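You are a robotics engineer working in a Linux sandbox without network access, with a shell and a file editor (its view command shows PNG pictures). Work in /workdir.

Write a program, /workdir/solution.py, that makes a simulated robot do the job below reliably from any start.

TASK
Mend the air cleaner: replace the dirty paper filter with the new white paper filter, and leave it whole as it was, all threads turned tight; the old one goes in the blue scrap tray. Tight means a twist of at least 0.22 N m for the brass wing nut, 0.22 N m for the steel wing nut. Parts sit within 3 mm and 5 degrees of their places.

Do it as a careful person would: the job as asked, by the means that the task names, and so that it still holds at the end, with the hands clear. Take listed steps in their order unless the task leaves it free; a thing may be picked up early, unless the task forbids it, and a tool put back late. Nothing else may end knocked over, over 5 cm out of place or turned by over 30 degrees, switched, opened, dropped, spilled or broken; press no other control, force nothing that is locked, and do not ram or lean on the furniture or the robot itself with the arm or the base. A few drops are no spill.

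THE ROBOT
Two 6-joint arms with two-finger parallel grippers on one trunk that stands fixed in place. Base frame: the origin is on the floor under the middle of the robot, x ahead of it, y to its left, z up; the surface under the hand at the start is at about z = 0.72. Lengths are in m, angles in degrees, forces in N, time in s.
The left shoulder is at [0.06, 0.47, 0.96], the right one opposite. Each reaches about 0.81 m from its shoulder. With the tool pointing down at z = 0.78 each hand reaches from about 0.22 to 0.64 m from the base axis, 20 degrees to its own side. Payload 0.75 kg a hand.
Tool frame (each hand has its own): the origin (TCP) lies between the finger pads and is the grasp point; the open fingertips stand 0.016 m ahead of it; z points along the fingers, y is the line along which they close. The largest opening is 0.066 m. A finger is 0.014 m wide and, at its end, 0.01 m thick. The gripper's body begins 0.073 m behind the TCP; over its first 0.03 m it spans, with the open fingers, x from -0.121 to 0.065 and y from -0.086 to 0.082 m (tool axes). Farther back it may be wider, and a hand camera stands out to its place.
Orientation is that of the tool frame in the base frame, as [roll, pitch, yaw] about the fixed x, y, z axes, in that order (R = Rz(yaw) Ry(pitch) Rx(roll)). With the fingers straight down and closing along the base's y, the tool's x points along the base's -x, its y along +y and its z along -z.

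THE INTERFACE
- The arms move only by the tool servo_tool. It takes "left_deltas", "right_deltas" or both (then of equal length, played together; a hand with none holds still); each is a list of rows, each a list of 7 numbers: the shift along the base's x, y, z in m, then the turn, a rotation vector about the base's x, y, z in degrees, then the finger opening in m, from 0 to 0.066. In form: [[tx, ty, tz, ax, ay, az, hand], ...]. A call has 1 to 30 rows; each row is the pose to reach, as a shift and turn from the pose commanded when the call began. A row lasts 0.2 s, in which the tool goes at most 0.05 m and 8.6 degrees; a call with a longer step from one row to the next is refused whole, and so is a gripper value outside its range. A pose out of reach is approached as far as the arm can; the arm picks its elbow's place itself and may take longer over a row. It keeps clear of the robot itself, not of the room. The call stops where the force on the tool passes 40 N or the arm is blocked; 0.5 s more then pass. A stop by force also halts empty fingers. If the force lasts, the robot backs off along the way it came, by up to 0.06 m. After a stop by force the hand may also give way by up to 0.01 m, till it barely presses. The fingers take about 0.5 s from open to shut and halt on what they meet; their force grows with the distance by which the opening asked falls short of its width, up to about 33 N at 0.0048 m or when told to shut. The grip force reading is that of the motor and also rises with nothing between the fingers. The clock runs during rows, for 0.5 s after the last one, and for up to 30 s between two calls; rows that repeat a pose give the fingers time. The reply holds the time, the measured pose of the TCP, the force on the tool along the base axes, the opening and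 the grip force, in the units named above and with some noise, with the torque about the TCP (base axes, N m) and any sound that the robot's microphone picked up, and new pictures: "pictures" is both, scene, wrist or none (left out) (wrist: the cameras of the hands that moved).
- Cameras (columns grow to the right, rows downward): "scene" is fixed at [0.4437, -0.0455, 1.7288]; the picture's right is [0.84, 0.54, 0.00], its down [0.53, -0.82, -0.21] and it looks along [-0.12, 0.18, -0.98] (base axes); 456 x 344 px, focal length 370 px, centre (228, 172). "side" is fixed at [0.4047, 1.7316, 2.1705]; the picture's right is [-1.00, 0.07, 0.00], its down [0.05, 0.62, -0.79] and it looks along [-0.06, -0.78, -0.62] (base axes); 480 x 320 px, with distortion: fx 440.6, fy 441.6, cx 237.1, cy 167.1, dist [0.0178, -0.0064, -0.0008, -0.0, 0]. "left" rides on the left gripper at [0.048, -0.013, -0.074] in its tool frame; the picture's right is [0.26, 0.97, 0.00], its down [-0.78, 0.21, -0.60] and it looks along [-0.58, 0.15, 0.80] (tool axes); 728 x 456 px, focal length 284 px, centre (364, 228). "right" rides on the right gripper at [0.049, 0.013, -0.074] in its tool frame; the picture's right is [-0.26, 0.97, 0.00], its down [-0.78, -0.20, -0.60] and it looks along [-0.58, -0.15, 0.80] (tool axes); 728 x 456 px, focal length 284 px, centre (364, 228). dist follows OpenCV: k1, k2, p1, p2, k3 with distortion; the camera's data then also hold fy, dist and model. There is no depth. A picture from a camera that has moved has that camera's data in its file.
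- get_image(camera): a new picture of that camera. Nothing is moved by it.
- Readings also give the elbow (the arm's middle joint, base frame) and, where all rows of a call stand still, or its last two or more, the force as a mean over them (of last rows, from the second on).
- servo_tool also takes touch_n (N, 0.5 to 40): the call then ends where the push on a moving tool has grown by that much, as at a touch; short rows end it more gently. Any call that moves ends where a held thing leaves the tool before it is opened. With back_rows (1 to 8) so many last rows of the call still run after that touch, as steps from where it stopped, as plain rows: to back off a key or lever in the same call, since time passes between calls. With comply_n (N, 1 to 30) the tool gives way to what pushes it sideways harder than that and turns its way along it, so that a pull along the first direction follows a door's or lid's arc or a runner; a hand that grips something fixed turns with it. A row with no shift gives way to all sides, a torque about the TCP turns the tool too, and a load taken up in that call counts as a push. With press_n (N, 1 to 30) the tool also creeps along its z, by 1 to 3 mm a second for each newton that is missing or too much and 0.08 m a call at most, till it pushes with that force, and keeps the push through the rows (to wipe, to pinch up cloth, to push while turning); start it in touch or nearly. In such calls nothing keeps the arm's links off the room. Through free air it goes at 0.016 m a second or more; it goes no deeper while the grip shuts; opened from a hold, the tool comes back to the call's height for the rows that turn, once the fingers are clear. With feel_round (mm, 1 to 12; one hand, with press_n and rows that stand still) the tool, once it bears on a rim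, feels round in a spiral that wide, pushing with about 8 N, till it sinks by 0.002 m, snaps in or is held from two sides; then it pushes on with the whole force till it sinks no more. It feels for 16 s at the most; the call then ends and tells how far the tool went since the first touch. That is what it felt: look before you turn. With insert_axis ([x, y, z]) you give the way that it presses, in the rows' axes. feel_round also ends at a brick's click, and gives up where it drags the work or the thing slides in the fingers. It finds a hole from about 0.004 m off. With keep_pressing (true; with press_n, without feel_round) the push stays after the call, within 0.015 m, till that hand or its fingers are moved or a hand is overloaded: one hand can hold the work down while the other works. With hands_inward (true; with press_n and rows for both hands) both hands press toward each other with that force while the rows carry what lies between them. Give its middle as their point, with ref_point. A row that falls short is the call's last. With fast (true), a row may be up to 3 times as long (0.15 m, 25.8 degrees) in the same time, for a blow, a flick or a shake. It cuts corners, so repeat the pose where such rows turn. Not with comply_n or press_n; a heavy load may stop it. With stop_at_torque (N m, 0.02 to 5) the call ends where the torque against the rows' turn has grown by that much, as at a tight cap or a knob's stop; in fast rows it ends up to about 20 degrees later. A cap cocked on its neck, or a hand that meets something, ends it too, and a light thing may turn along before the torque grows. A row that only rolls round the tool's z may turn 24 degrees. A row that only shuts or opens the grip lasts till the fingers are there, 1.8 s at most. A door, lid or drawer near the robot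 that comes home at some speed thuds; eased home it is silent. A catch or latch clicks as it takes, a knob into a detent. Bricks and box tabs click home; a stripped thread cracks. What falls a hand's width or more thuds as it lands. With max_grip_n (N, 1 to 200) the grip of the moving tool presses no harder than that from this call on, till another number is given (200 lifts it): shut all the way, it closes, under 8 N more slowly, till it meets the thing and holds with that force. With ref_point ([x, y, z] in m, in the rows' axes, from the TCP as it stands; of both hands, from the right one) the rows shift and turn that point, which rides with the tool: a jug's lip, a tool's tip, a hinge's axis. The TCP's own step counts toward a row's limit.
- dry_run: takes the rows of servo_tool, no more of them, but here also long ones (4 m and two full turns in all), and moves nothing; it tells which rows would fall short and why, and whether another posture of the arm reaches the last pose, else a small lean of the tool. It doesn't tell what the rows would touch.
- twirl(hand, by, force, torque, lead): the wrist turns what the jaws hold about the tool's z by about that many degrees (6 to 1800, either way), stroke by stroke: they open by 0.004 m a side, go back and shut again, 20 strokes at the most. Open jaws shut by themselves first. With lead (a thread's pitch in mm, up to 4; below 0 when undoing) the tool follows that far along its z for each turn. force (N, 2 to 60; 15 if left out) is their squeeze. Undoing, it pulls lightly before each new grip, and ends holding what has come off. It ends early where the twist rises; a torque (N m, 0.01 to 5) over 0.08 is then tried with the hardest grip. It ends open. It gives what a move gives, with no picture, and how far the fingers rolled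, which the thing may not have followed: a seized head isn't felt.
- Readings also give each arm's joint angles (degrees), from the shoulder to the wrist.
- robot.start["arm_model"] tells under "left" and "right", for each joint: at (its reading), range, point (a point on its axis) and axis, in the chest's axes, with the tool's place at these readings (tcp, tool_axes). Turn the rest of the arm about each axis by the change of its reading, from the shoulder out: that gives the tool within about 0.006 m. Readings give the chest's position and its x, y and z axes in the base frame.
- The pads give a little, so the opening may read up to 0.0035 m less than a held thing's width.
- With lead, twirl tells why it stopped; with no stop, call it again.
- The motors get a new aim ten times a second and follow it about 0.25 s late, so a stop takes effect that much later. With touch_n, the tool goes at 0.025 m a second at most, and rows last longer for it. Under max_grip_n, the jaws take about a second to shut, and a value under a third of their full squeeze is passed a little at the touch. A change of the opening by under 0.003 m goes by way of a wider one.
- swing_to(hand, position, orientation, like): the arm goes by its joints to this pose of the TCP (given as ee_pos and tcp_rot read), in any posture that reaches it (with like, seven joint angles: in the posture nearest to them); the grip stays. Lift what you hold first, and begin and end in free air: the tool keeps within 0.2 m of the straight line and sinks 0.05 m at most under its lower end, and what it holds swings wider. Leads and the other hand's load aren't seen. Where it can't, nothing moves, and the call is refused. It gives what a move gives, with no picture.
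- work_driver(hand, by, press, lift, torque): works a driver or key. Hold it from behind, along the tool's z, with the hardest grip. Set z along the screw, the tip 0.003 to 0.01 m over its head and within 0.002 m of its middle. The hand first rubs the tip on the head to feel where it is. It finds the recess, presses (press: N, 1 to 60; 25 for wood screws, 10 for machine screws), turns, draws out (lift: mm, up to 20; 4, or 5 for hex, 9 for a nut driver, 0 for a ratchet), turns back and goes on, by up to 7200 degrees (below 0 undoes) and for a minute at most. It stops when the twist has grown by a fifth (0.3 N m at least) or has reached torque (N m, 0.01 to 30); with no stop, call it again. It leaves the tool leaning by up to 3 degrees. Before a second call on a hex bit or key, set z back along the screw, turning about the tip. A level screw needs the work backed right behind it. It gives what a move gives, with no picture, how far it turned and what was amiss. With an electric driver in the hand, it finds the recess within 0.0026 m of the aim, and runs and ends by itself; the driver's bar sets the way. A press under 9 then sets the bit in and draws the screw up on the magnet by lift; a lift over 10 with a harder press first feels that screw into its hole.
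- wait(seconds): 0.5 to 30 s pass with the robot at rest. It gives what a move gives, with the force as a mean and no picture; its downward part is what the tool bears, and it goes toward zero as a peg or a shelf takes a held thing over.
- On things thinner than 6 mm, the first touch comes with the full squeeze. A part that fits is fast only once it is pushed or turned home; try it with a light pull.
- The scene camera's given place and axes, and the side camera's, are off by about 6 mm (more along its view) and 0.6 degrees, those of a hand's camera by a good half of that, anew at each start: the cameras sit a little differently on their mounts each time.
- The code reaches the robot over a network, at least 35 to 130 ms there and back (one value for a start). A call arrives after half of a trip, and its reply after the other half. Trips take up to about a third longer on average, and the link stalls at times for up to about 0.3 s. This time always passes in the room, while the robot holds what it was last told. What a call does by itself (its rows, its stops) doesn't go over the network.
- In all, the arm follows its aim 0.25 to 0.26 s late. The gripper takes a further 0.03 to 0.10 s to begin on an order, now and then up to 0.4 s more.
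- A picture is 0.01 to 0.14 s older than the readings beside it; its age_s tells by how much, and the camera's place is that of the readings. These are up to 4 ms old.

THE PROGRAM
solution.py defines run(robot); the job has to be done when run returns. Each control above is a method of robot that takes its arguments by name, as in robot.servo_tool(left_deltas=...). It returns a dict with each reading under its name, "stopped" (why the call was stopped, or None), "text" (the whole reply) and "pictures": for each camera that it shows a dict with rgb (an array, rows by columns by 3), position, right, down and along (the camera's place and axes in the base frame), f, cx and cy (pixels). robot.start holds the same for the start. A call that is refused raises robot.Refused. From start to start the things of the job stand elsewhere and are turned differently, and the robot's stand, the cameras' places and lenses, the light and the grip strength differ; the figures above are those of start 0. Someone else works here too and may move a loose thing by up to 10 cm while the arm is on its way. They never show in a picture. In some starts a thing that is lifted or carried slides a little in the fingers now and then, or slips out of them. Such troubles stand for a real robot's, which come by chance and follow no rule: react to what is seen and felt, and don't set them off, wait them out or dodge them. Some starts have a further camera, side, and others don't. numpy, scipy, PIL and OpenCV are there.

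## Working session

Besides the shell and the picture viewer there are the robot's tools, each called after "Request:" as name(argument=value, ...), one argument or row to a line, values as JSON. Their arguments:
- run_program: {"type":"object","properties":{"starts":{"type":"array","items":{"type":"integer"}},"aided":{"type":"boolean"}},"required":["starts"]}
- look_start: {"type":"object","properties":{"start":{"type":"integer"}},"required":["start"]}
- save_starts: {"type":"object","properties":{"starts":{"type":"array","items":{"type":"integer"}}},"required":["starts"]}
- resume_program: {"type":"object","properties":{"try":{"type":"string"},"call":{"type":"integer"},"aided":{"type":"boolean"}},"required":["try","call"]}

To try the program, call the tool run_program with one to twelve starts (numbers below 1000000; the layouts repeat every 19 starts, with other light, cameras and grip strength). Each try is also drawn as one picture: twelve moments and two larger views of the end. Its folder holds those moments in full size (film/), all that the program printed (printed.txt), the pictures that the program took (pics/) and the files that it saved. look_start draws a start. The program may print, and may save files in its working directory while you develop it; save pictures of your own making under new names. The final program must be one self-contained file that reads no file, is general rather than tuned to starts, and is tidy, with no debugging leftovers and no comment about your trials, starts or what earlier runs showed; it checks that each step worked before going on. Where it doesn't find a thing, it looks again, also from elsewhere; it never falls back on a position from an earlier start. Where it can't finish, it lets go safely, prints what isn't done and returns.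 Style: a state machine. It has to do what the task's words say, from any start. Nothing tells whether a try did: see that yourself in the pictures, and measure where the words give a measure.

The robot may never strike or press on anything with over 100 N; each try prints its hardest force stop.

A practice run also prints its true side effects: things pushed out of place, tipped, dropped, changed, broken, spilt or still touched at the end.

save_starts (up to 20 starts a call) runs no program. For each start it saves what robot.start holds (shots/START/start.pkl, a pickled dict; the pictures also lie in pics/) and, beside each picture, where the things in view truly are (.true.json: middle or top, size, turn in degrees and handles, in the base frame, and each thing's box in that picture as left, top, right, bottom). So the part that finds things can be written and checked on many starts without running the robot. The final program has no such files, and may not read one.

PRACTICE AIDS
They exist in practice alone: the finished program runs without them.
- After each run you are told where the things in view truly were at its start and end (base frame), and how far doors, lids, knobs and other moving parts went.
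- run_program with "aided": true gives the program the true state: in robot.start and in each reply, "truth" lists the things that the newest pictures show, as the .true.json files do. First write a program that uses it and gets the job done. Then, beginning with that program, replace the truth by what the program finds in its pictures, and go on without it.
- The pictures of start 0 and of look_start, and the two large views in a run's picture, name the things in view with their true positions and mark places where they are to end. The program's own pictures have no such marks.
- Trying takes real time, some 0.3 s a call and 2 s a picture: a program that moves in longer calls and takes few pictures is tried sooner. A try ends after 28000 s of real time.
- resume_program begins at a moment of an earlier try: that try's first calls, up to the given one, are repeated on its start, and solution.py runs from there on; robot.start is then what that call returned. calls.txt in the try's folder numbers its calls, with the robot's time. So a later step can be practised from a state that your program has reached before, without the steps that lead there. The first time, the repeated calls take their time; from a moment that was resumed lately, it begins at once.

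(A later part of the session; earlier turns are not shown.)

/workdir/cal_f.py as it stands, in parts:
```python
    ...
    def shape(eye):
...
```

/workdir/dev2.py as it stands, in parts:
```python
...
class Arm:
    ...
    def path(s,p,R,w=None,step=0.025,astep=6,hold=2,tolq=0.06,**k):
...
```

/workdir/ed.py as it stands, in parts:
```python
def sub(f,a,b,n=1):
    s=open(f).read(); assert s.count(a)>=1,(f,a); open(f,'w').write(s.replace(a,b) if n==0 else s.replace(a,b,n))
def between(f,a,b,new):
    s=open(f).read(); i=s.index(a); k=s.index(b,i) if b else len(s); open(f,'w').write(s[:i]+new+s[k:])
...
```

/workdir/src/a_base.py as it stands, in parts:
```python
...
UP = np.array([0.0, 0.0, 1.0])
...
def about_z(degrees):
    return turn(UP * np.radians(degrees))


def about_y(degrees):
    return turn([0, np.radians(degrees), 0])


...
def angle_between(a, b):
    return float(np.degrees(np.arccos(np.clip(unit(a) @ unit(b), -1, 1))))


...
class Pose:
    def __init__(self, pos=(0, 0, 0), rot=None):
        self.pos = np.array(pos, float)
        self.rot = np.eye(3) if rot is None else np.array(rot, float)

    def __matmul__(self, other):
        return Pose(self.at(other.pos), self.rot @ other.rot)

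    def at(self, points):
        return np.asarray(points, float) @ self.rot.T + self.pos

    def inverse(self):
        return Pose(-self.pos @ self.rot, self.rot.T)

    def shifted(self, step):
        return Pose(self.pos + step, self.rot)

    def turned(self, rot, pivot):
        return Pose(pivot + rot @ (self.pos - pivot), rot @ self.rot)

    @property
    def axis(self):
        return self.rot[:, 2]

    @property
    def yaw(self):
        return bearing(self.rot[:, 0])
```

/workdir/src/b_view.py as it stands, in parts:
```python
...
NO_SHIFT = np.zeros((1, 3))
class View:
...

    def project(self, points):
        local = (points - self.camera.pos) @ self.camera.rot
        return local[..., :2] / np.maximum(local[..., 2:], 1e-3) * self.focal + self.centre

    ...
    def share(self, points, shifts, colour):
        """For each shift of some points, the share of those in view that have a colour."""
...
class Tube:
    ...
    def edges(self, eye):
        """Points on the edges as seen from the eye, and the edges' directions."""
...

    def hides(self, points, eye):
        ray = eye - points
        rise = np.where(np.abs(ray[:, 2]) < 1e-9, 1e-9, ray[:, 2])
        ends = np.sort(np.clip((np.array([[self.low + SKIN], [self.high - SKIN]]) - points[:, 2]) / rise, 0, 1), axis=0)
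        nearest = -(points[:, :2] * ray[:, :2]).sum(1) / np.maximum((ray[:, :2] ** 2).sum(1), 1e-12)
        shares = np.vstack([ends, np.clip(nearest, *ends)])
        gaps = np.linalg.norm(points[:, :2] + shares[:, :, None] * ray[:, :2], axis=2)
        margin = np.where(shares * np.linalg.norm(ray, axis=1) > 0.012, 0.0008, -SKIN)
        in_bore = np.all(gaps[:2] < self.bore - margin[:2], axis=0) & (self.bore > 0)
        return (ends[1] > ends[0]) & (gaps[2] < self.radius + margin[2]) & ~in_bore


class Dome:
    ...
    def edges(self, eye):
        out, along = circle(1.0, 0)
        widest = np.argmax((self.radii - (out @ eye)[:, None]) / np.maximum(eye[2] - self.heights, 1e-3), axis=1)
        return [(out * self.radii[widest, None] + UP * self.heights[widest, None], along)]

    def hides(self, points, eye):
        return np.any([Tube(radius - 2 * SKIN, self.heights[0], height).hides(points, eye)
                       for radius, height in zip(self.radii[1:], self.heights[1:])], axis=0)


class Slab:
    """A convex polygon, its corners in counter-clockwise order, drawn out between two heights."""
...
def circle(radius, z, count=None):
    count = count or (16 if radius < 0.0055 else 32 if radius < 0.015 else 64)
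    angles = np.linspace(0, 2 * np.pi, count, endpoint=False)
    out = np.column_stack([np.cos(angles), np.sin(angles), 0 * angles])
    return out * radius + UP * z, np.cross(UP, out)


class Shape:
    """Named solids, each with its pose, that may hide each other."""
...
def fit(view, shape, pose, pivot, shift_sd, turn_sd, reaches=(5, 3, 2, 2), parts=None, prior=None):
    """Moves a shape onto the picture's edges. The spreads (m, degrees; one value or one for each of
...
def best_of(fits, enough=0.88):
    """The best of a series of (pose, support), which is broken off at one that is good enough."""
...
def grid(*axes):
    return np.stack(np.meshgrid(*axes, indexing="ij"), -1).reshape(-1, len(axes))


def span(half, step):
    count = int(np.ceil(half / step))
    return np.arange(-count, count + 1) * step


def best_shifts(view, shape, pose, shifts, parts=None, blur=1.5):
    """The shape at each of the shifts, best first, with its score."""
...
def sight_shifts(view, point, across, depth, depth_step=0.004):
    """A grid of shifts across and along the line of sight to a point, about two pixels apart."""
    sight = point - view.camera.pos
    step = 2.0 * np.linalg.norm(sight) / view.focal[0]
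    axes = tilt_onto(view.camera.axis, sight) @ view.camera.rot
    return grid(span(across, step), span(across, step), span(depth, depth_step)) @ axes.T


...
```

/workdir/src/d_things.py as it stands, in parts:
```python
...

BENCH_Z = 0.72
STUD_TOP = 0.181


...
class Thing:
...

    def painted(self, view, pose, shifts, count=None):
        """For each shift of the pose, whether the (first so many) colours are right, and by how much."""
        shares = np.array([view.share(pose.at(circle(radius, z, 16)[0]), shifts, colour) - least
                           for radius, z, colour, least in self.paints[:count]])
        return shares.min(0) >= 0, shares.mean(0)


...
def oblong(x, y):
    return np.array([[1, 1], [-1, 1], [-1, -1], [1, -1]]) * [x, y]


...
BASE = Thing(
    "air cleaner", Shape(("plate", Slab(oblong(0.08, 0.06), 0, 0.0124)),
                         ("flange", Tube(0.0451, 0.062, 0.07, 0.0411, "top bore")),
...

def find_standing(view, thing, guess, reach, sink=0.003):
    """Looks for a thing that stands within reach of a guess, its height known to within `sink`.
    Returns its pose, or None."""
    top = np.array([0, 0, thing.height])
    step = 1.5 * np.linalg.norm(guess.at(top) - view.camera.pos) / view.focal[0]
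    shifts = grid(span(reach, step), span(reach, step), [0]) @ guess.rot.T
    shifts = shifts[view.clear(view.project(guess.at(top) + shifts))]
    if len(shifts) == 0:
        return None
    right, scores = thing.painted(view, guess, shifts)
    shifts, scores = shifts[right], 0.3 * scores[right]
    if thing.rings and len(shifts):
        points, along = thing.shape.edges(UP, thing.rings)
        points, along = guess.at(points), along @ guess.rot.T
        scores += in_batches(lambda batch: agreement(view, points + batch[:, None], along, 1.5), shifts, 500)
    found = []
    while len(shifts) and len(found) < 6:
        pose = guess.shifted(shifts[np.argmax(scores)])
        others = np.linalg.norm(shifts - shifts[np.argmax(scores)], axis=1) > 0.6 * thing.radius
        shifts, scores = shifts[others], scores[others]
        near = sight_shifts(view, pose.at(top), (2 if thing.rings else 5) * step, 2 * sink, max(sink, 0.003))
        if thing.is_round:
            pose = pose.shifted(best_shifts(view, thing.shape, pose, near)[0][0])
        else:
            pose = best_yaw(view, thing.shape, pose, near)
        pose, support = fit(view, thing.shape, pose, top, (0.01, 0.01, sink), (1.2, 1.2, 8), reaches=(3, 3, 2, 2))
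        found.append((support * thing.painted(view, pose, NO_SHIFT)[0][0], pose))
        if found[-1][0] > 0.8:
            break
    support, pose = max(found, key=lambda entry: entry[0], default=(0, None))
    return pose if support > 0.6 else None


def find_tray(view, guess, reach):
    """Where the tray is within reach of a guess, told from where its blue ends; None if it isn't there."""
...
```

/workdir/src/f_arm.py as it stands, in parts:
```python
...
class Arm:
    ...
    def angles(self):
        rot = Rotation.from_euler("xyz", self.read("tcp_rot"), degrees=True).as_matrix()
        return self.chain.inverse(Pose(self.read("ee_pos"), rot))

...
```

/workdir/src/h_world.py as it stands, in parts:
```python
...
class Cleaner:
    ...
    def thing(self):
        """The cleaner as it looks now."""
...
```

```bash
cd /workdir && cat devh.py t/dev.py t/drop.py ed.py tr.sh tq.sh vv.py off.py; ls t; ls runs/031_start40
```

```text
# ======== development harness
import pickle, time, os
np.set_printoptions(precision=4,suppress=True,linewidth=200,legacy='1.25')
LOG=[]; CALL0=[0]
_call=Link.call
def _logged(self,name,**k):
    try: o=_call(self,name,**k)
    except Trouble:
        LOG.append((name,k,None)); raise
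    LOG.append((name,k,{a:b for a,b in o.items() if a!='pictures'})); return o
Link.call=_logged
def ncall(): return CALL0[0]+len(LOG)
def extra(o): return ' | '.join(l for l in o['text'].split('\n') if not l.startswith(('left_','right_','time_s','chest','left joints','right joints')))
def show(a,tag=''):
    print(ncall(),tag,a.read('ee_pos'),a.read('tcp_rot'),'F',a.read('contact_force'),'M',a.read('moment'),'w',a.read('width'),a.read('gripper_force'),'j7',a.read('joint angles')[6],extra(a.link.readings))
def perr(P,G): return np.round((P.pos-G.pos)*1000,1),np.round(np.degrees(turn_vector(P.rot@G.rot.T)),1)
def savelog(): pickle.dump(LOG,open('log.pkl','wb'))
Link.__getstate__=lambda s:{'readings':{k:v for k,v in s.readings.items() if k!='pictures'}}
_G=globals()
def _named(o):
    for n,v in _G.items():
        if v is o and not n.startswith('_'): return n
class _P(pickle.Pickler):
    def persistent_id(s,o):
        if isinstance(o,Enum): return 'State.'+o.name
        if isinstance(o,Thing) or (callable(o) and getattr(o,'__module__','')==_G['__name__'] and hasattr(o,'__name__')): return _named(o)
class _U(pickle.Unpickler):
    def persistent_load(s,n): return eval(n,_G)
def ckpt(name,obj):
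    with open(f'ck_{name}.pkl','wb') as f: _P(f).dump((ncall(),obj))
def restore(robot,run,name):
    import glob
    n,obj=_U(open(glob.glob(f'/workdir/runs/{run}*/ck_{name}.pkl')[0],'rb')).load(); CALL0[0]=n
    L=obj['L'] if isinstance(obj,dict) else obj.link
    L.robot=robot; return obj
def truth(L,name):
    for t in L.readings.get('truth',[]):
        if name in t['name']: return t
def ptruth(L,*names):
    for n in names:
        t=truth(L,n)
        if t: print('     truth',t['name'],t.get('centre'),'yaw',t.get('yaw'),'tilt',t.get('tilt'),t.get('size'),t.get('foot_top_z'))
# ---- tracing
_T0=time.time(); _JOB=[None]
import builtins
def print(*a,**k):
    with open('trace.txt','a') as f: builtins.print(*a,file=f)
    if isinstance(a[0],str) and not a[0].startswith((' ','==')): builtins.print(ncall(),*a)
def _mm(v): return np.round(np.asarray(v)*1000,1)
TN={'steel wing nut':'steel','brass wing nut':'brass','cover':'cover','foam sleeve':'foam','dirty filter':'dirty','new filter':'white'}
def tline(L,names=None):
    b=truth(L,'cleaner base'); out=[]
    for k,n in TN.items():
        t=truth(L,n)
        if t and (names is None or k in names):
            c=np.array(t['centre']); rel=b is not None and np.linalg.norm(c[:2]-b['centre'][:2])<0.03
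            out.append(f"{n}{'@' if rel else ' '}{np.round((c[:2]-(b['centre'][:2] if rel else 0))*1000).astype(int)} z{round((t['foot_top_z'][0]-0.72)*1000)} t{t.get('tilt')}"+(f" y{t.get('yaw')}" if 'nut' in k else ''))
    if b and 'truth' in L.readings: out.append(f"base {b['centre'][:2]} y{b['yaw']}")
    return ' | '.join(out)
def _wrap(cls,name,after):
    f=getattr(cls,name)
    def g(self,*a,**k):
        n=ncall(); t=time.process_time()
        try: r=f(self,*a,**k)
        except Trouble:
            after(self,'TROUBLE',n,a,k); raise
        after(self,r,n,a,k); return r
    setattr(cls,name,g)
_fit=fit; _SUP=[]
def fit(*a,**k):
    r=_fit(*a,**k); _SUP.append(round(r[1],2)); return r
def _sups():
    s=list(_SUP); _SUP.clear(); return ' '.join(map(str,s if len(s)<12 else s[:4]+['..',len(s),'..']+s[-5:]))
_look=Hand.look; _VIEWS=[]
def _look2(self):
    v=_look(self); self._n=ncall(); return v
Hand.look=_look2
def _seth(self,view):
    n=len(_SUP); _sh0(self,view); best=max(_SUP[n:]); _SUP[n:]=[f'H{best}/{len(_SUP)-n}']
_sh0=Hand.see_hold; Hand.see_hold=_seth
def _sep(self,*a):
    n=len(_SUP); r=_sp0(self,*a); best=max(_SUP[n:]); _SUP[n:]=[f'{a[2].name[0]}{best}'+('' if r else '!')]; return r
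_sp0=Cleaner.see_part; Cleaner.see_part=_sep
def _rec(h,items): 
    _VIEWS.append((h._n,h.side,h.pose.pos,h.pose.rot,h.mount.pos,h.mount.rot,h.read('width'),items)); pickle.dump(_VIEWS,open('views.pkl','wb'))
def _it(t,P): return (_named(t),P.pos,P.rot)
def _insp(c,r,n,a,k):
    h=a[0]
    print(f" {ncall()} inspect {'ok' if isinstance(r,View) else r} site {_mm(c.pose.pos)} y{c.pose.yaw:.1f} sag {np.degrees(h.sag).round(1)}",' '.join(f"{p.name[:5]}{_mm(c.parts[p].pos)}" for p in c.showing),
      (f"HELD {_mm((c.pose.inverse()@h.held).pos)} tilt {_mm(c.pose.rot.T@h.held.axis*0.0573)[:2]} hold {_mm(h.hold.pos)}" if h.part else ''),_sups())
    if 'truth' in h.link.readings: print('        T',tline(h.link))
    _rec(h,[_it(BASE,c.pose)]+[_it(p,c.place_of(p)) for p in c.showing]+([_it(h.part,h.held)] if h.part else []))
_wrap(Cleaner,'inspect',_insp)
def _sob(j,r,n,a,k):
    print(f" {ncall()} bench {r if r=='TROUBLE' else (_mm(r.pos),round(r.yaw))}",_sups(),'T',tline(j.link,[j.part.name])); _rec(j.hand,[_it(j.part,j.bench.standing[j.part])])
_wrap(Job,'see_on_bench',_sob)
def _sh(h,r,n,a,k):
    if r=='TROUBLE' or not a[0].screen.pieces:
        print(f" {ncall()} hold {r or ''} {_mm(h.hold.pos)} ax {np.degrees(h.hold.axis[:2]).round(1)} w {h.read('width')}",_sups(),'T',tline(h.link,[h.part.name])); _rec(h,[_it(h.part,h.held)])
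_wrap(Hand,'see_hold',_sh)
_wrap(Arm,'trim',lambda s,r,n,a,k: print(f" {ncall()} trim {ncall()-n} rounds left {_mm(s.steps_to(a[0],a[1])[1])}"))
_wrap(Arm,'slide',lambda s,r,n,a,k: print(f" {ncall()} slide {r} off {_mm(s.pose.pos-a[0].pos)} F {s.read('contact_force')}"+(f" h {_JOB[0].height*1000:.1f}" if s.part else '')))
_wrap(Arm,'dip',lambda s,r,n,a,k: print(f" {ncall()} dip F {s.read('contact_force')} h {_JOB[0].height*1000:.1f} at {_mm((_JOB[0].cleaner.pose.inverse()@s.pose).at(a[0]))}"))
_wrap(Arm,'grip',lambda s,r,n,a,k: print(f" {ncall()} grip {a} w {s.read('width')} f {s.read('gripper_force')}"))
_wrap(Job,'turn_to',lambda j,r,n,a,k: print(f" {ncall()} turn {r} roll {j.hand.angles[5]:.1f} tw {j.hand.twist:.2f} w {j.hand.read('width')} at {_mm(j.hand.pose.pos-j.cleaner.pose.pos)} F {j.hand.read('contact_force')}"))
def _cr(j,r,n,a,k): print(f" {ncall()} creep {r} idle {a[0]:.2f}",[(round(-o[j.hand.side+'_joint angles'][6]*j.hand.outward,1),o[j.hand.side+'_moment'][2]) for _,_,o in LOG[n-CALL0[0]:] if o])
_wrap(Job,'creep',_cr)
_wrap(Cleaner,'bears',lambda s,r,n,a,k: print(f' {ncall()} bears {a[1].name} {r}',_sups()))
_wrap(Job,'seek',lambda s,r,n,a,k: print(f' {ncall()} seek {a[1].name}',r if r=='TROUBLE' else _mm(r.pos),_sups()))
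_step=Job.step
def _step2(self):
    _JOB[0]=self; tag=f"{ncall()}_{self.state.name}"
    print(f"== {ncall()} {self.state.name} {self.part.name if self.part else ''} sim {self.link.readings['time_s']:.0f} real {time.time()-_T0:.0f}",flush=True)
    if self.state not in (State.LEAVE,): ckpt(tag,self)
    was=self.state; _step(self)
    if was is State.CHOOSE and self.plan: p=self.plan; print('   plan',p.hand.side,'lean',p.lean,'take',round(wrap(p.take.heading)),p.take.spot,'leave',round(wrap(p.leave.heading)),p.leave.spot)
    savelog()
Job.step=_step2
_ft=find_tray
def find_tray(*a):
    r=_ft(*a); print(f' {ncall()} tray',_mm(a[1].pos),r and _mm(r.pos)); return r
def resume(robot,run,name,stop=None):
    job=restore(robot,run,name)
    while job.state is not State.END and not (stop and stop(job)): job.step()
import random
DROP=[False]; RNG=random.Random()
_hp=Hand.play
def _play(self,commands,hold=1):
    commands=list(commands)
    if DROP[0] and len(commands)>6:
        DROP[0]=False; k=RNG.randint(0,len(commands)-4); part=self.part
        if k: _hp(self,commands[:k],0)
        print(f'DROP {part.name} row {k}/{len(commands)} at {_mm(self.held.pos)} rel {_mm(self.held.pos-_JOB[0].cleaner.pose.pos)}')
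        self.opening=part.opening; Arm.play(self,commands[k:k+2],0); self.meant=self.angles
        raise Trouble('dropped')
    _hp(self,commands,hold)
Hand.play=_play
def ttruth(job,part):
    return truth(job.link,TN[part.name]+('' if part is not COVER else ''))
def run(robot):
    job=Job(robot); RNG.seed(str(robot.start['left_ee_pos']))
    job.step(); S=[]
    while job.state not in (State.END,State.LEAVE):
        if job.state in (State.SET_DOWN,State.PUT_ON):
            part,hand=job.part,job.hand; print(f'== {ncall()} DROPPING {part.name}')
            ckpt(f'{ncall()}_{job.state.name}',job)
            DROP[0]=True; rot=grasp_pose(np.zeros(3),job.plan.leave.heading,job.plan.lean).rot
            spot=job.plan.leave.spot
            with suppress(Trouble): hand.go(hand.chain.eased(hand.carrying(spot+UP*0.055 if spot is not None else job.on_axis(STUD_TOP+0.025),rot)))
            DROP[0]=False
            job.failed=job.state; job.state=State.RECOVER; job.surveyed=False; ckpt(f'{ncall()}_RECOVER',job)
            hand.part=None; hand.rest()
            job.link.call('get_image',camera='scene'); n=ncall(); t=ttruth(job,part); print(f'FELL {part.name} scene {n}',t and {k:t[k] for k in ('centre','yaw','tilt')},t and _mm(np.array(t['centre'])-job.cleaner.pose.pos))
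            if not t:
                if part in (NEW_FILTER,): break
                job.bench.standing[part]=Pose([0.1,0,0.72])
            else:
                c=np.array(t['centre']); h=min(job.hands,key=lambda h:np.linalg.norm(c-h.chain.shoulder))
                with suppress(Trouble):
                    for lean,z in ((0,0.24),):
                        h.go(h.chain.eased(grasp_pose(np.array([*c[:2],0.72+z]),h.chain.azimuth(c),lean))); h.look(); _rec(h,[]); S.append((part.name,n,ncall(),t))
                        if np.linalg.norm((c-job.cleaner.pose.pos)[:2])>0.15:
                            h.move(h.chain.eased(grasp_pose(np.array([*c[:2],0.72+0.14]),h.chain.azimuth(c),lean))); h.look(); _rec(h,[]); S.append((part.name,n,ncall(),t))
                pickle.dump(S,open('fell.pkl','wb')); savelog()
                job.bench.standing[part]=Pose([*c[:2],0.72])
                if np.linalg.norm((c-job.cleaner.pose.pos)[:2])<0.04 and c[2]>0.78: print('ON CLEANER'); break
            if part is NEW_FILTER: break
            if part is OLD_FILTER: job.finished.add(part)
            job.state=State.CHOOSE; job.surveyed=True
        else: job.step()
    savelog()
def sub(f,a,b,n=1):
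    s=open(f).read(); assert s.count(a)>=1,(f,a); open(f,'w').write(s.replace(a,b) if n==0 else s.replace(a,b,n))
def between(f,a,b,new):
    s=open(f).read(); i=s.index(a); k=s.index(b,i) if b else len(s); open(f,'w').write(s[:i]+new+s[k:])
A,B,C,D,F,G,H,I,J=['src/'+n+'.py' for n in 'a_base b_view c_fingers d_things f_arm g_eye h_world i_plan j_job'.split()]
#!/bin/bash
# tr.sh run from to [width]
cd /workdir; awk -v a=${2:-0} -v b=${3:-99999} '{n=($1=="==")?$2:$1; if (n ~ /^[0-9]+$/) cur=n+0; if (cur>=a && cur<=b) print}' runs/$1*/trace.txt | sed 's/  */ /g; s/\[ /[/g; s/ \]/]/g' | cut -c1-${4:-230}
#!/bin/bash
# compact trace: truth lines reduced to the parts on the stud
cd /workdir; ./tr.sh $1 $2 $3 400 | grep -v ' turn False' | python3 -c "
import sys,re
for l in sys.stdin:
    l=l.rstrip()
    if l.startswith(' T '):
        k=[x.strip() for x in l[3:].split('|') if '@' in x]
        if k and '$4'!='n': print('    T',' | '.join(k))
    else: print(re.sub(r'site \[.*?\] y\S+ sag \[.*?\] ','',l).replace('array','')[:200])"
# vv.py run calls(comma) cols box scale : overlay of recorded fits
exec(open('/workdir/off.py').read())
import json
from mont import mont
from ov import gam
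def picfile(run,n,off=0):
    d=glob.glob(f'/workdir/runs/{run}*')[0]; L=pickle.load(open(d+'/log.pkl','rb'))
    off=pickle.load(open(d+'/views.pkl','rb')) and off
    k=sum(1 for e in L[:n-off] if e[0]=='get_image')
    fs=[f for f in sorted(glob.glob(d+'/pics/*.png')) if not os.path.basename(f).startswith('000')]
    return fs[k-1]
def loadpic(f):
    j=json.load(open(f[:-4]+'.json')); j['rgb']=cv2.imread(f)[:,:,::-1].copy(); return j
def recs(run): return pickle.load(open(glob.glob(f'/workdir/runs/{run}*')[0]+'/views.pkl','rb'))
def getview(run,n,off=0):
    r=[r for r in recs(run) if r[0]==n][-1]; v=View(loadpic(picfile(run,n,off))); v.tool=Pose(r[2],r[3]); v.camera=v.tool@Pose(r[4],r[5]); v.blind=finger_mask(v,v.tool,r[6]); v.width=r[6]
    return v,[(eval(a),Pose(b,c)) for a,b,c in r[7]]
def draw(view,items,box=None,sc=2,g=0.6,dots=True):
    im=gam(view.rgb[:,:,::-1],g).copy()
    x0,y0,x1,y1=box or (0,0,im.shape[1],im.shape[0])
    im=cv2.resize(im[y0:y1,x0:x1],None,fx=sc,fy=sc,interpolation=cv2.INTER_CUBIC)
    for i,((t,pose),col) in enumerate(zip(items,[(0,0,255),(0,255,0),(255,0,255),(255,255,0),(0,128,255)]*3)):
        v=view
        for k,(t2,p2) in enumerate(items):
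            if k!=i: v=v.behind(t2.shape,p2)
        P,_=trace(v,t.shape,pose); U=view.project(P)
        for u in U[view.clear(U)]:
            if dots: cv2.circle(im,(int((u[0]-x0+.5)*sc*16-8),int((u[1]-y0+.5)*sc*16-8)),16,col,-1,cv2.LINE_AA,4)
    return im
if __name__=='__main__':
    run=sys.argv[1]; ns=list(map(int,sys.argv[2].split(','))); cols=int(sys.argv[3])
    box=list(map(int,sys.argv[4].split(','))) if len(sys.argv)>4 and sys.argv[4]!='-' else None; sc=float(sys.argv[5]) if len(sys.argv)>5 else 1
    off=int(sys.argv[6]) if len(sys.argv)>6 else 0
    cv2.imwrite('/workdir/tmp/a.png',mont([draw(*getview(run,n,off),box,sc) for n in ns],cols,[str(n) for n in ns]))
# offline environment: src + harness
import glob,sys
exec(''.join(open(f).read() for f in sorted(glob.glob('/workdir/src/*.py'))))
exec(open('/workdir/devh.py').read())
class FakeRobot:
    Refused=RuntimeError
    def __init__(s,i): s.start=pickle.load(open(f'/workdir/shots/{i%19}/start.pkl','rb'))
def load(run,name):
    import re
    i=int(re.search(r'start(\d+)',run).group(1))
    n,obj=_U(open(glob.glob(f'/workdir/runs/{run}/ck_{name}.pkl')[0],'rb')).load(); obj.link.robot=FakeRobot(i); return obj
def bench_pic(job,sc=2,marks=()):
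    b=job.bench; im=np.zeros((*b.bare.shape,3),np.uint8)
    im[b.heights>0.03]=(200,100,0); im[b.heights>0.05]=(90,90,90); im[b.heights>0.2]=(0,0,200); im[b.bare]=(120,200,230); im[b.bare&(b.heights>0)]=(80,150,170)
    im=cv2.resize(im,None,fx=sc,fy=sc,interpolation=cv2.INTER_NEAREST)
    def px(p): return (int((p[1]-b.YS[0])/b.CELL*sc+sc/2),int((p[0]-b.XS[0])/b.CELL*sc+sc/2))
    cv2.circle(im,px(job.cleaner.pose.pos),int(0.045/b.CELL*sc),(255,255,255),1)
    cv2.polylines(im,[np.array([px(p) for p in job.tray.at(np.c_[oblong(.064,.054),np.zeros(4)])])],True,(0,255,0),1)
    for p,P in b.standing.items(): cv2.circle(im,px(P.pos),int(p.radius/b.CELL*sc),(0,128,255),1)
    for p,r,c in marks: cv2.circle(im,px(p),max(1,int(r/b.CELL*sc)),c,-1 if r<0.004 else 1)
    return im[::-1,::-1].copy()
dev.py
drop.py
handshape.py
mapt.py
scr.py
t1.py
t10.py
t11.py
t12.py
t2.py
t3.py
t4.py
t5.py
t6.py
t7.py
t8.py
t9.py
yawt.py
zz.py
calls.txt
ck_0_SURVEY.pkl
ck_111_SET_DOWN.pkl
ck_113_RECOVER.pkl
ck_119_CHOOSE.pkl
ck_119_GRASP.pkl
ck_12_CHOOSE.pkl
ck_12_GRASP.pkl
ck_139_LIFT_OFF.pkl
ck_169_SET_DOWN.pkl
ck_170_RECOVER.pkl
ck_27_UNSCREW.pkl
ck_62_LIFT_OFF.pkl
ck_67_SET_DOWN.pkl
ck_69_RECOVER.pkl
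ck_76_CHOOSE.pkl
ck_76_GRASP.pkl
ck_90_LIFT_OFF.pkl
fell.pkl
film.png
log.pkl
printed.txt
solution.py
trace.txt
views.pkl
```

```bash
cd /workdir && mkdir -p old/src_031 && cp src/*.py old/src_031/ && cat > /tmp/e1.py <<'EOF'
import sys; sys.path.insert(0,'/workdir')
from ed import *
# --- general Dome outline
between(B,'''        out, along = circle(1.0, 0)
        widest''','''    def hides(self, points, eye):
        return np.any([Tube''','''        out, along = circle(1.0, 0)
        beyond, over = (out @ eye)[:, None] - self.radii[:-1], eye[2] - self.heights
        bands = beyond * np.diff(self.heights) > over[:-1] * np.diff(self.radii)
        facing = np.pad(bands, ((0, 0), (1, 1)), constant_values=(over[0] < 0, over[-1] > 0))
        at, ring = np.nonzero(np.diff(facing))
        return [(out[at] * self.radii[ring, None] + UP * self.heights[ring, None], along[at])]

''')
sub(A,'''    @property
    def yaw(self):''','''    @property
    def tilted(self):
        return angle_between(self.axis, UP) > 7

    @property
    def yaw(self):''')
# --- things
sub(D,'''BENCH_Z = 0.72
''','''BENCH_Z = 0.72
PLATE_TOP = 0.0124
''')
sub(D,'Slab(oblong(0.08, 0.06), 0, 0.0124)','Slab(oblong(0.08, 0.06), 0, PLATE_TOP)')
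sub(D,'''    def painted(self, view''','''    @property
    def middle(self):
        return UP * self.height / 2

    def painted(self, view''')
sub(D,'''def find_standing(view, thing, guess, reach, sink=0.003):
    """Looks for a thing that stands within reach of a guess, its height known to within `sink`.
    Returns its pose, or None."""
    top = np.array([0, 0, thing.height])
''','''def find_standing(view, thing, guess, reach, sink=0.003, least=0.6):
    """Looks for a thing that stands within reach of a guess, its height known to within `sink`.
    In a wide search the colour round it has to be right too. Returns its pose, or None."""
    top, colours = UP * thing.height, None if reach > 0.1 else 1
''')
sub(D,'thing.painted(view, guess, shifts)','thing.painted(view, guess, shifts, colours)')
sub(D,'thing.painted(view, pose, NO_SHIFT)[0][0], pose))','thing.painted(view, pose, NO_SHIFT, colours)[0][0], pose))')
sub(D,'''    return pose if support > 0.6 else None


def find_tray''','''    return pose if support > least else None


def tippings(pose, pivot, tilts):
    """The pose, tipped about a pivot toward all sides by each of some angles."""
    return [pose @ Pose().turned(about_z(yaw) @ about_y(tilt), pivot) for tilt in tilts
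            for yaw in np.linspace(0, 360, int(33 * np.sin(np.radians(tilt))) + 1, endpoint=False)]


def fit_tilted(view, part, guesses, shifts):
    """The best fit of a round part, and its support, from some poses that are each tried with all the shifts."""
    radius, z, colour, _ = part.paints[0]
    body = part.shape.pieces[0][1]
    skin = np.vstack([circle(radius, z, 12)[0], circle(body.radius, (body.low + body.high) / 2, 24)[0]])
    starts = []
    for guess in guesses:
        showing = guess.at(skin[~part.shape.hides(skin, guess.inverse().at(view.camera.pos))])
        coloured = shifts[view.bare().share(showing, shifts, colour) > 0.6]
        if len(coloured):
            ranked, scores = best_shifts(view, part.shape, guess, coloured)
            starts.append((scores[0], guess.shifted(ranked[0])))
    starts.sort(key=lambda entry: -entry[0])
    return best_of(fit(view, part.shape, start, part.middle, 0.008, (6, 6, 0), (5, 4, 3, 2, 2)) for _, start in starts[:8])


def find_loose(view, part, point, reach):
    """Looks for a part that stands, leans or lies within reach of a point on the bench. Returns its pose, or None."""
    foot = Pose([*point[:2], BENCH_Z])
    pose = find_standing(view, part, foot.shifted(UP * PLATE_TOP / 2), reach, 0.008, 0.75 if part.is_round else 0.65)
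    if pose is not None or not part.is_round:
        return pose
    rims = np.vstack([part.shape.edges(UP)[0], circle(part.radius, 0)[0]])
    guesses = [guess.shifted(UP * (BENCH_Z - guess.at(rims)[:, 2].min()))
               for guess in tippings(foot, part.middle, (0, 15, 30, 45, 60, 76, 93))]
    pose, support = fit_tilted(view, part, guesses, grid(span(reach, 0.0025), span(reach, 0.0025), [0]))
    return pose if support > 0.65 else None


def find_again(view, part, known):
    """Looks for a loose part close to its known pose. Returns its pose, or None."""
    if not known.tilted:
        return find_standing(view, part, Pose(known.pos), 0.025, 0.006)
    near = sight_shifts(view, known.at(part.middle), 0.02, 0.012)
    pose, support = fit_tilted(view, part, tippings(known, part.middle, (0, 8)), near)
    return pose if support > 0.55 else None


def find_tray''')
sub(B,'''    def project(self, points):''','''    def bare(self):
        view = copy.copy(self)
        view.screen = Shape()
        return view

    def project(self, points):''')
EOF
python3 /tmp/e1.py; grep -n "RECOVER\|FELL\|DROP " runs/031_start{38,39,40,42,43,44,47,53}/trace.txt | cut -c1-210; ls runs/031_start*/ck_*RECOVER* | tr '\n' ' '
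```

```text
runs/031_start38/trace.txt:45:DROP steel wing nut row 11/24 at [404.  140.8 924.7] rel [ -3.   92.4 207.1]
runs/031_start38/trace.txt:46:FELL steel wing nut scene 65 {'centre': [0.402, 0.141, 0.729], 'yaw': -2.0, 'tilt': 0} [-5.  92.7 11.4]
runs/031_start38/trace.txt:66:DROP cover row 2/13 at [431.9  55.9 926.3] rel [ 26.7   6.  207.7]
runs/031_start38/trace.txt:67:FELL cover scene 105 {'centre': [0.416, 0.061, 0.856], 'yaw': -52.0, 'tilt': 27} [ 10.8  11.1 137.4]
runs/031_start39/trace.txt:46:DROP steel wing nut row 5/12 at [371.  135.7 925.1] rel [111.1 -23.3 204.5]
runs/031_start39/trace.txt:47:FELL steel wing nut scene 67 {'centre': [0.37, 0.126, 0.729], 'yaw': 123.0, 'tilt': 0} [110.1 -33.    8.4]
runs/031_start39/trace.txt:67:DROP cover row 7/13 at [413.8 250.4 926.8] rel [155.5  92.6 207.6]
runs/031_start39/trace.txt:68:FELL cover scene 108 {'centre': [0.412, 0.244, 0.771], 'yaw': -63.0, 'tilt': 0} [153.7  86.2  51.8]
runs/031_start39/trace.txt:92:DROP foam sleeve row 9/14 at [402.1  10.2 917.3] rel [ 144.3 -147.1  199.3]
runs/031_start39/trace.txt:93:FELL foam sleeve scene 151 {'centre': [0.416, -0.049, 0.749], 'yaw': -160.0, 'tilt': 90} [ 158.1 -206.3   31. ]
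runs/031_start39/trace.txt:130:DROP brass wing nut row 3/15 at [313.7 146.  925.7] rel [ 53.7 -13.4 205.5]
runs/031_start39/trace.txt:131:FELL brass wing nut scene 214 {'centre': [0.311, 0.136, 0.743], 'yaw': 104.0, 'tilt': 0} [ 51.  -23.4  22.7]
runs/031_start39/trace.txt:151:DROP dirty filter row 2/23 at [260.3 147.  932.6] rel [  2.1 -10.3 214.5]
runs/031_start39/trace.txt:152:FELL dirty filter scene 254 {'centre': [0.284, 0.031, 0.756], 'yaw': 103.0, 'tilt': 128} [  25.8 -126.3   37.9]
runs/031_start39/trace.txt:158:== 259 RECOVER new filter sim 511 real 917
runs/031_start39/trace.txt:170:== 274 RECOVER new filter sim 535 real 947
runs/031_start39/trace.txt:182:== 288 RECOVER new filter sim 556 real 978
runs/031_start39/trace.txt:194:== 302 RECOVER new filter sim 579 real 1007
runs/031_start39/trace.txt:206:== 316 RECOVER new filter sim 601 real 1039
runs/031_start39/trace.txt:218:== 330 RECOVER new filter sim 624 real 1071
runs/031_start40/trace.txt:46:DROP steel wing nut row 19/23 at [310.2 248.4 878.9] rel [  9.  155.5 156.6]
runs/031_start40/trace.txt:47:FELL steel wing nut scene 72 {'centre': [0.313, 0.254, 0.729], 'yaw': -144.0, 'tilt': 0} [ 11.9 161.1   6.6]
runs/031_start40/trace.txt:67:DROP cover row 6/13 at [428.5  17.5 923. ] rel [123.6 -78.9 197.2]
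runs/031_start40/trace.txt:68:FELL cover scene 115 {'centre': [0.501, -0.059, 0.76], 'yaw': -139.0, 'tilt': 90} [ 196.1 -155.4   34.2]
runs/031_start40/trace.txt:92:DROP foam sleeve row 0/15 at [303.3  99.6 920.2] rel [ -2.    2.6 195.2]
runs/031_start40/trace.txt:93:FELL foam sleeve scene 173 {'centre': [0.305, 0.097, 0.812], 'yaw': -90.0, 'tilt': 0} [-0.3  0.1 87. ]
runs/031_start42/trace.txt:46:DROP steel wing nut row 10/19 at [443.3  83.4 926.3] rel [ 85.3  29.4 206.7]
runs/031_start42/trace.txt:47:FELL steel wing nut scene 67 {'centre': [0.442, 0.079, 0.729], 'yaw': 151.0, 'tilt': 0} [84.  25.   9.5]
runs/031_start42/trace.txt:67:DROP cover row 5/14 at [424.2 143.4 923.9] rel [ 65.8  88.4 204.8]
runs/031_start42/trace.txt:68:FELL cover scene 105 {'centre': [0.45, 0.218, 0.76], 'yaw': -31.0, 'tilt': 90} [ 91.7 163.   41. ]
runs/031_start42/trace.txt:92:DROP foam sleeve row 0/12 at [358.2  53.3 914.7] rel [ -0.3  -1.8 195.9]
runs/031_start42/trace.txt:93:FELL foam sleeve scene 152 {'centre': [0.357, 0.049, 0.812], 'yaw': -89.0, 'tilt': 0} [-1.5 -6.1 93.2]
runs/031_start43/trace.txt:46:DROP steel wing nut row 3/12 at [408.4 146.4 923.5] rel [ 52.6   0.3 204.8]
runs/031_start43/trace.txt:47:FELL steel wing nut scene 71 {'centre': [0.41, 0.149, 0.743], 'yaw': 121.0, 'tilt': 0} [54.2  3.  24.4]
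runs/031_start43/trace.txt:67:DROP cover row 9/13 at [506.1 234.4 875.3] rel [152.2  86.6 155.7]
runs/031_start43/trace.txt:68:FELL cover scene 118 {'centre': [0.504, 0.236, 0.771], 'yaw': -70.0, 'tilt': 0} [150.1  88.2  51.4]
runs/031_start43/trace.txt:92:DROP foam sleeve row 40/54 at [503.1  44.8 925.9] rel [ 149.8 -103.5  206.9]
runs/031_start43/trace.txt:93:FELL foam sleeve scene 171 {'centre': [0.522, 0.023, 0.749], 'yaw': 45.0, 'tilt': 90} [ 168.8 -125.4   30. ]
runs/031_start43/trace.txt:130:DROP brass wing nut row 12/27 at [411.4 250.3 926.6] rel [ 54.9 104.2 208. ]
runs/031_start43/trace.txt:131:FELL brass wing nut scene 234 {'centre': [0.41, 0.253, 0.729], 'yaw': -168.0, 'tilt': 0} [ 53.5 106.9  10.3]
runs/031_start43/trace.txt:151:DROP dirty filter row 23/53 at [367.8  30.1 939.9] rel [  13.6 -117.7  221.1]
runs/031_start43/trace.txt:152:FELL dirty filter scene 277 {'centre': [0.489, 0.034, 0.745], 'yaw': -20.0, 'tilt': 96} [ 134.8 -113.9   26.2]
runs/031_start43/trace.txt:165:DROP new filter row 2/12 at [357.6 318.3 815.5] rel [  3.4 170.4  96.7]
runs/031_start43/trace.txt:166:FELL new filter scene 304 {'centre': [0.36, 0.321, 0.75], 'yaw': 32.0, 'tilt': 0} [  5.8 173.1  31.2]
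runs/031_start44/trace.txt:46:DROP steel wing nut row 15/21 at [ 535.  -140.5  924.4] rel [125.6 -87.5 204.1]
runs/031_start44/trace.txt:47:FELL steel wing nut scene 67 {'centre': [0.531, -0.136, 0.729], 'yaw': -44.0, 'tilt': 0} [121.6 -83.    8.7]
runs/031_start44/trace.txt:67:DROP cover row 2/16 at [424.7 -75.8 926.1] rel [ 16.4 -21.2 207.4]
runs/031_start44/trace.txt:68:FELL cover scene 117 {'centre': [0.413, -0.064, 0.856], 'yaw': -118.0, 'tilt': 26} [  4.7  -9.4 137.3]
runs/031_start47/trace.txt:46:DROP steel wing nut row 0/13 at [406.2 148.2 911.6] rel [ -0.5  -0.3 192.1]
runs/031_start47/trace.txt:47:FELL steel wing nut scene 71 {'centre': [0.405, 0.15, 0.903], 'yaw': 113.0, 'tilt': 0} [ -1.7   1.4 183.5]
runs/031_start53/trace.txt:46:DROP steel wing nut row 3/13 at [493.  139.5 929.3] rel [ 35.2  41.  210.6]
runs/031_start53/trace.txt:47:FELL steel wing nut scene 76 {'centre': [0.492, 0.141, 0.743], 'yaw': 113.0, 'tilt': 0} [34.3 42.5 24.3]
runs/031_start53/trace.txt:66:== 98 RECOVER cover sim 215 real 422
runs/031_start53/trace.txt:91:DROP cover row 10/15 at [618.5 187.1 900.5] rel [164.9  88.5 182.3]
runs/031_start53/trace.txt:92:FELL cover scene 148 {'centre': [0.866, 0.029, 0.76], 'yaw': -128.0, 'tilt': 90} [412.4 -69.6  41.8]
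runs/031_start53/trace.txt:116:DROP foam sleeve row 2/13 at [476.4 108.4 926.3] rel [ 23.5  10.2 209.5]
runs/031_start53/trace.txt:117:FELL foam sleeve scene 199 {'centre': [0.547, 0.13, 0.742], 'yaw': -62.0, 'tilt': 180} [94.1 31.8 25.2]
runs/031_start53/trace.txt:154:DROP brass wing nut row 5/13 at [508.3 198.7 926.2] rel [ 50.8  99.9 207.5]
runs/031_start53/trace.txt:155:FELL brass wing nut scene 259 {'centre': [0.507, 0.2, 0.729], 'yaw': 131.0, 'tilt': 0} [ 49.5 101.2  10.3]
runs/031_start53/trace.txt:175:DROP dirty filter row 2/52 at [454.   93.6 923.6] rel [  4.6  -1.5 208.1]
runs/031_start53/trace.txt:176:FELL dirty filter scene 302 {'centre': [0.454, 0.098, 0.874], 'yaw': -95.0, 'tilt': 10} [  4.6   2.9 158.4]
runs/031_start38/ck_103_RECOVER.pkl runs/031_start38/ck_62_RECOVER.pkl runs/031_start39/ck_105_RECOVER.pkl runs/031_start39/ck_148_RECOVER.pkl runs/031_start39/ck_211_RECOVER.pkl runs/031_start39/ck_251_RECOVER.pkl runs/031_start39/ck_259_RECOVER.pkl runs/031_start39/ck_274_RECOVER.pkl runs/031_start39/ck_288_RECOVER.pkl runs/031_start39/ck_302_RECOVER.pkl runs/031_start39/ck_316_RECOVER.pkl runs/031_start39/ck_330_RECOVER.pkl runs/031_start39/ck_64_RECOVER.pkl runs/031_start40/ck_113_RECOVER.pkl runs/031_start40/ck_170_RECOVER.pkl runs/031_start40/ck_69_RECOVER.pkl runs/031_start42/ck_103_RECOVER.pkl runs/031_start42/ck_149_RECOVER.pkl runs/031_start42/ck_64_RECOVER.pkl runs/031_start43/ck_115_RECOVER.pkl runs/031_start43/ck_168_RECOVER.pkl runs/031_start43/ck_231_RECOVER.pkl runs/031_start43/ck_274_RECOVER.pkl runs/031_start43/ck_301_RECOVER.pkl runs/031_start43/ck_68_RECOVER.pkl runs/031_start44/ck_115_RECOVER.pkl runs/031_start44/ck_64_RECOVER.pkl runs/031_start47/ck_68_RECOVER.pkl runs/031_start53/ck_145_RECOVER.pkl runs/031_start53/ck_196_RECOVER.pkl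 runs/031_start53/ck_256_RECOVER.pkl runs/031_start53/ck_299_RECOVER.pkl runs/031_start53/ck_73_RECOVER.pkl runs/031_start53/ck_98_RECOVER.pkl 
```

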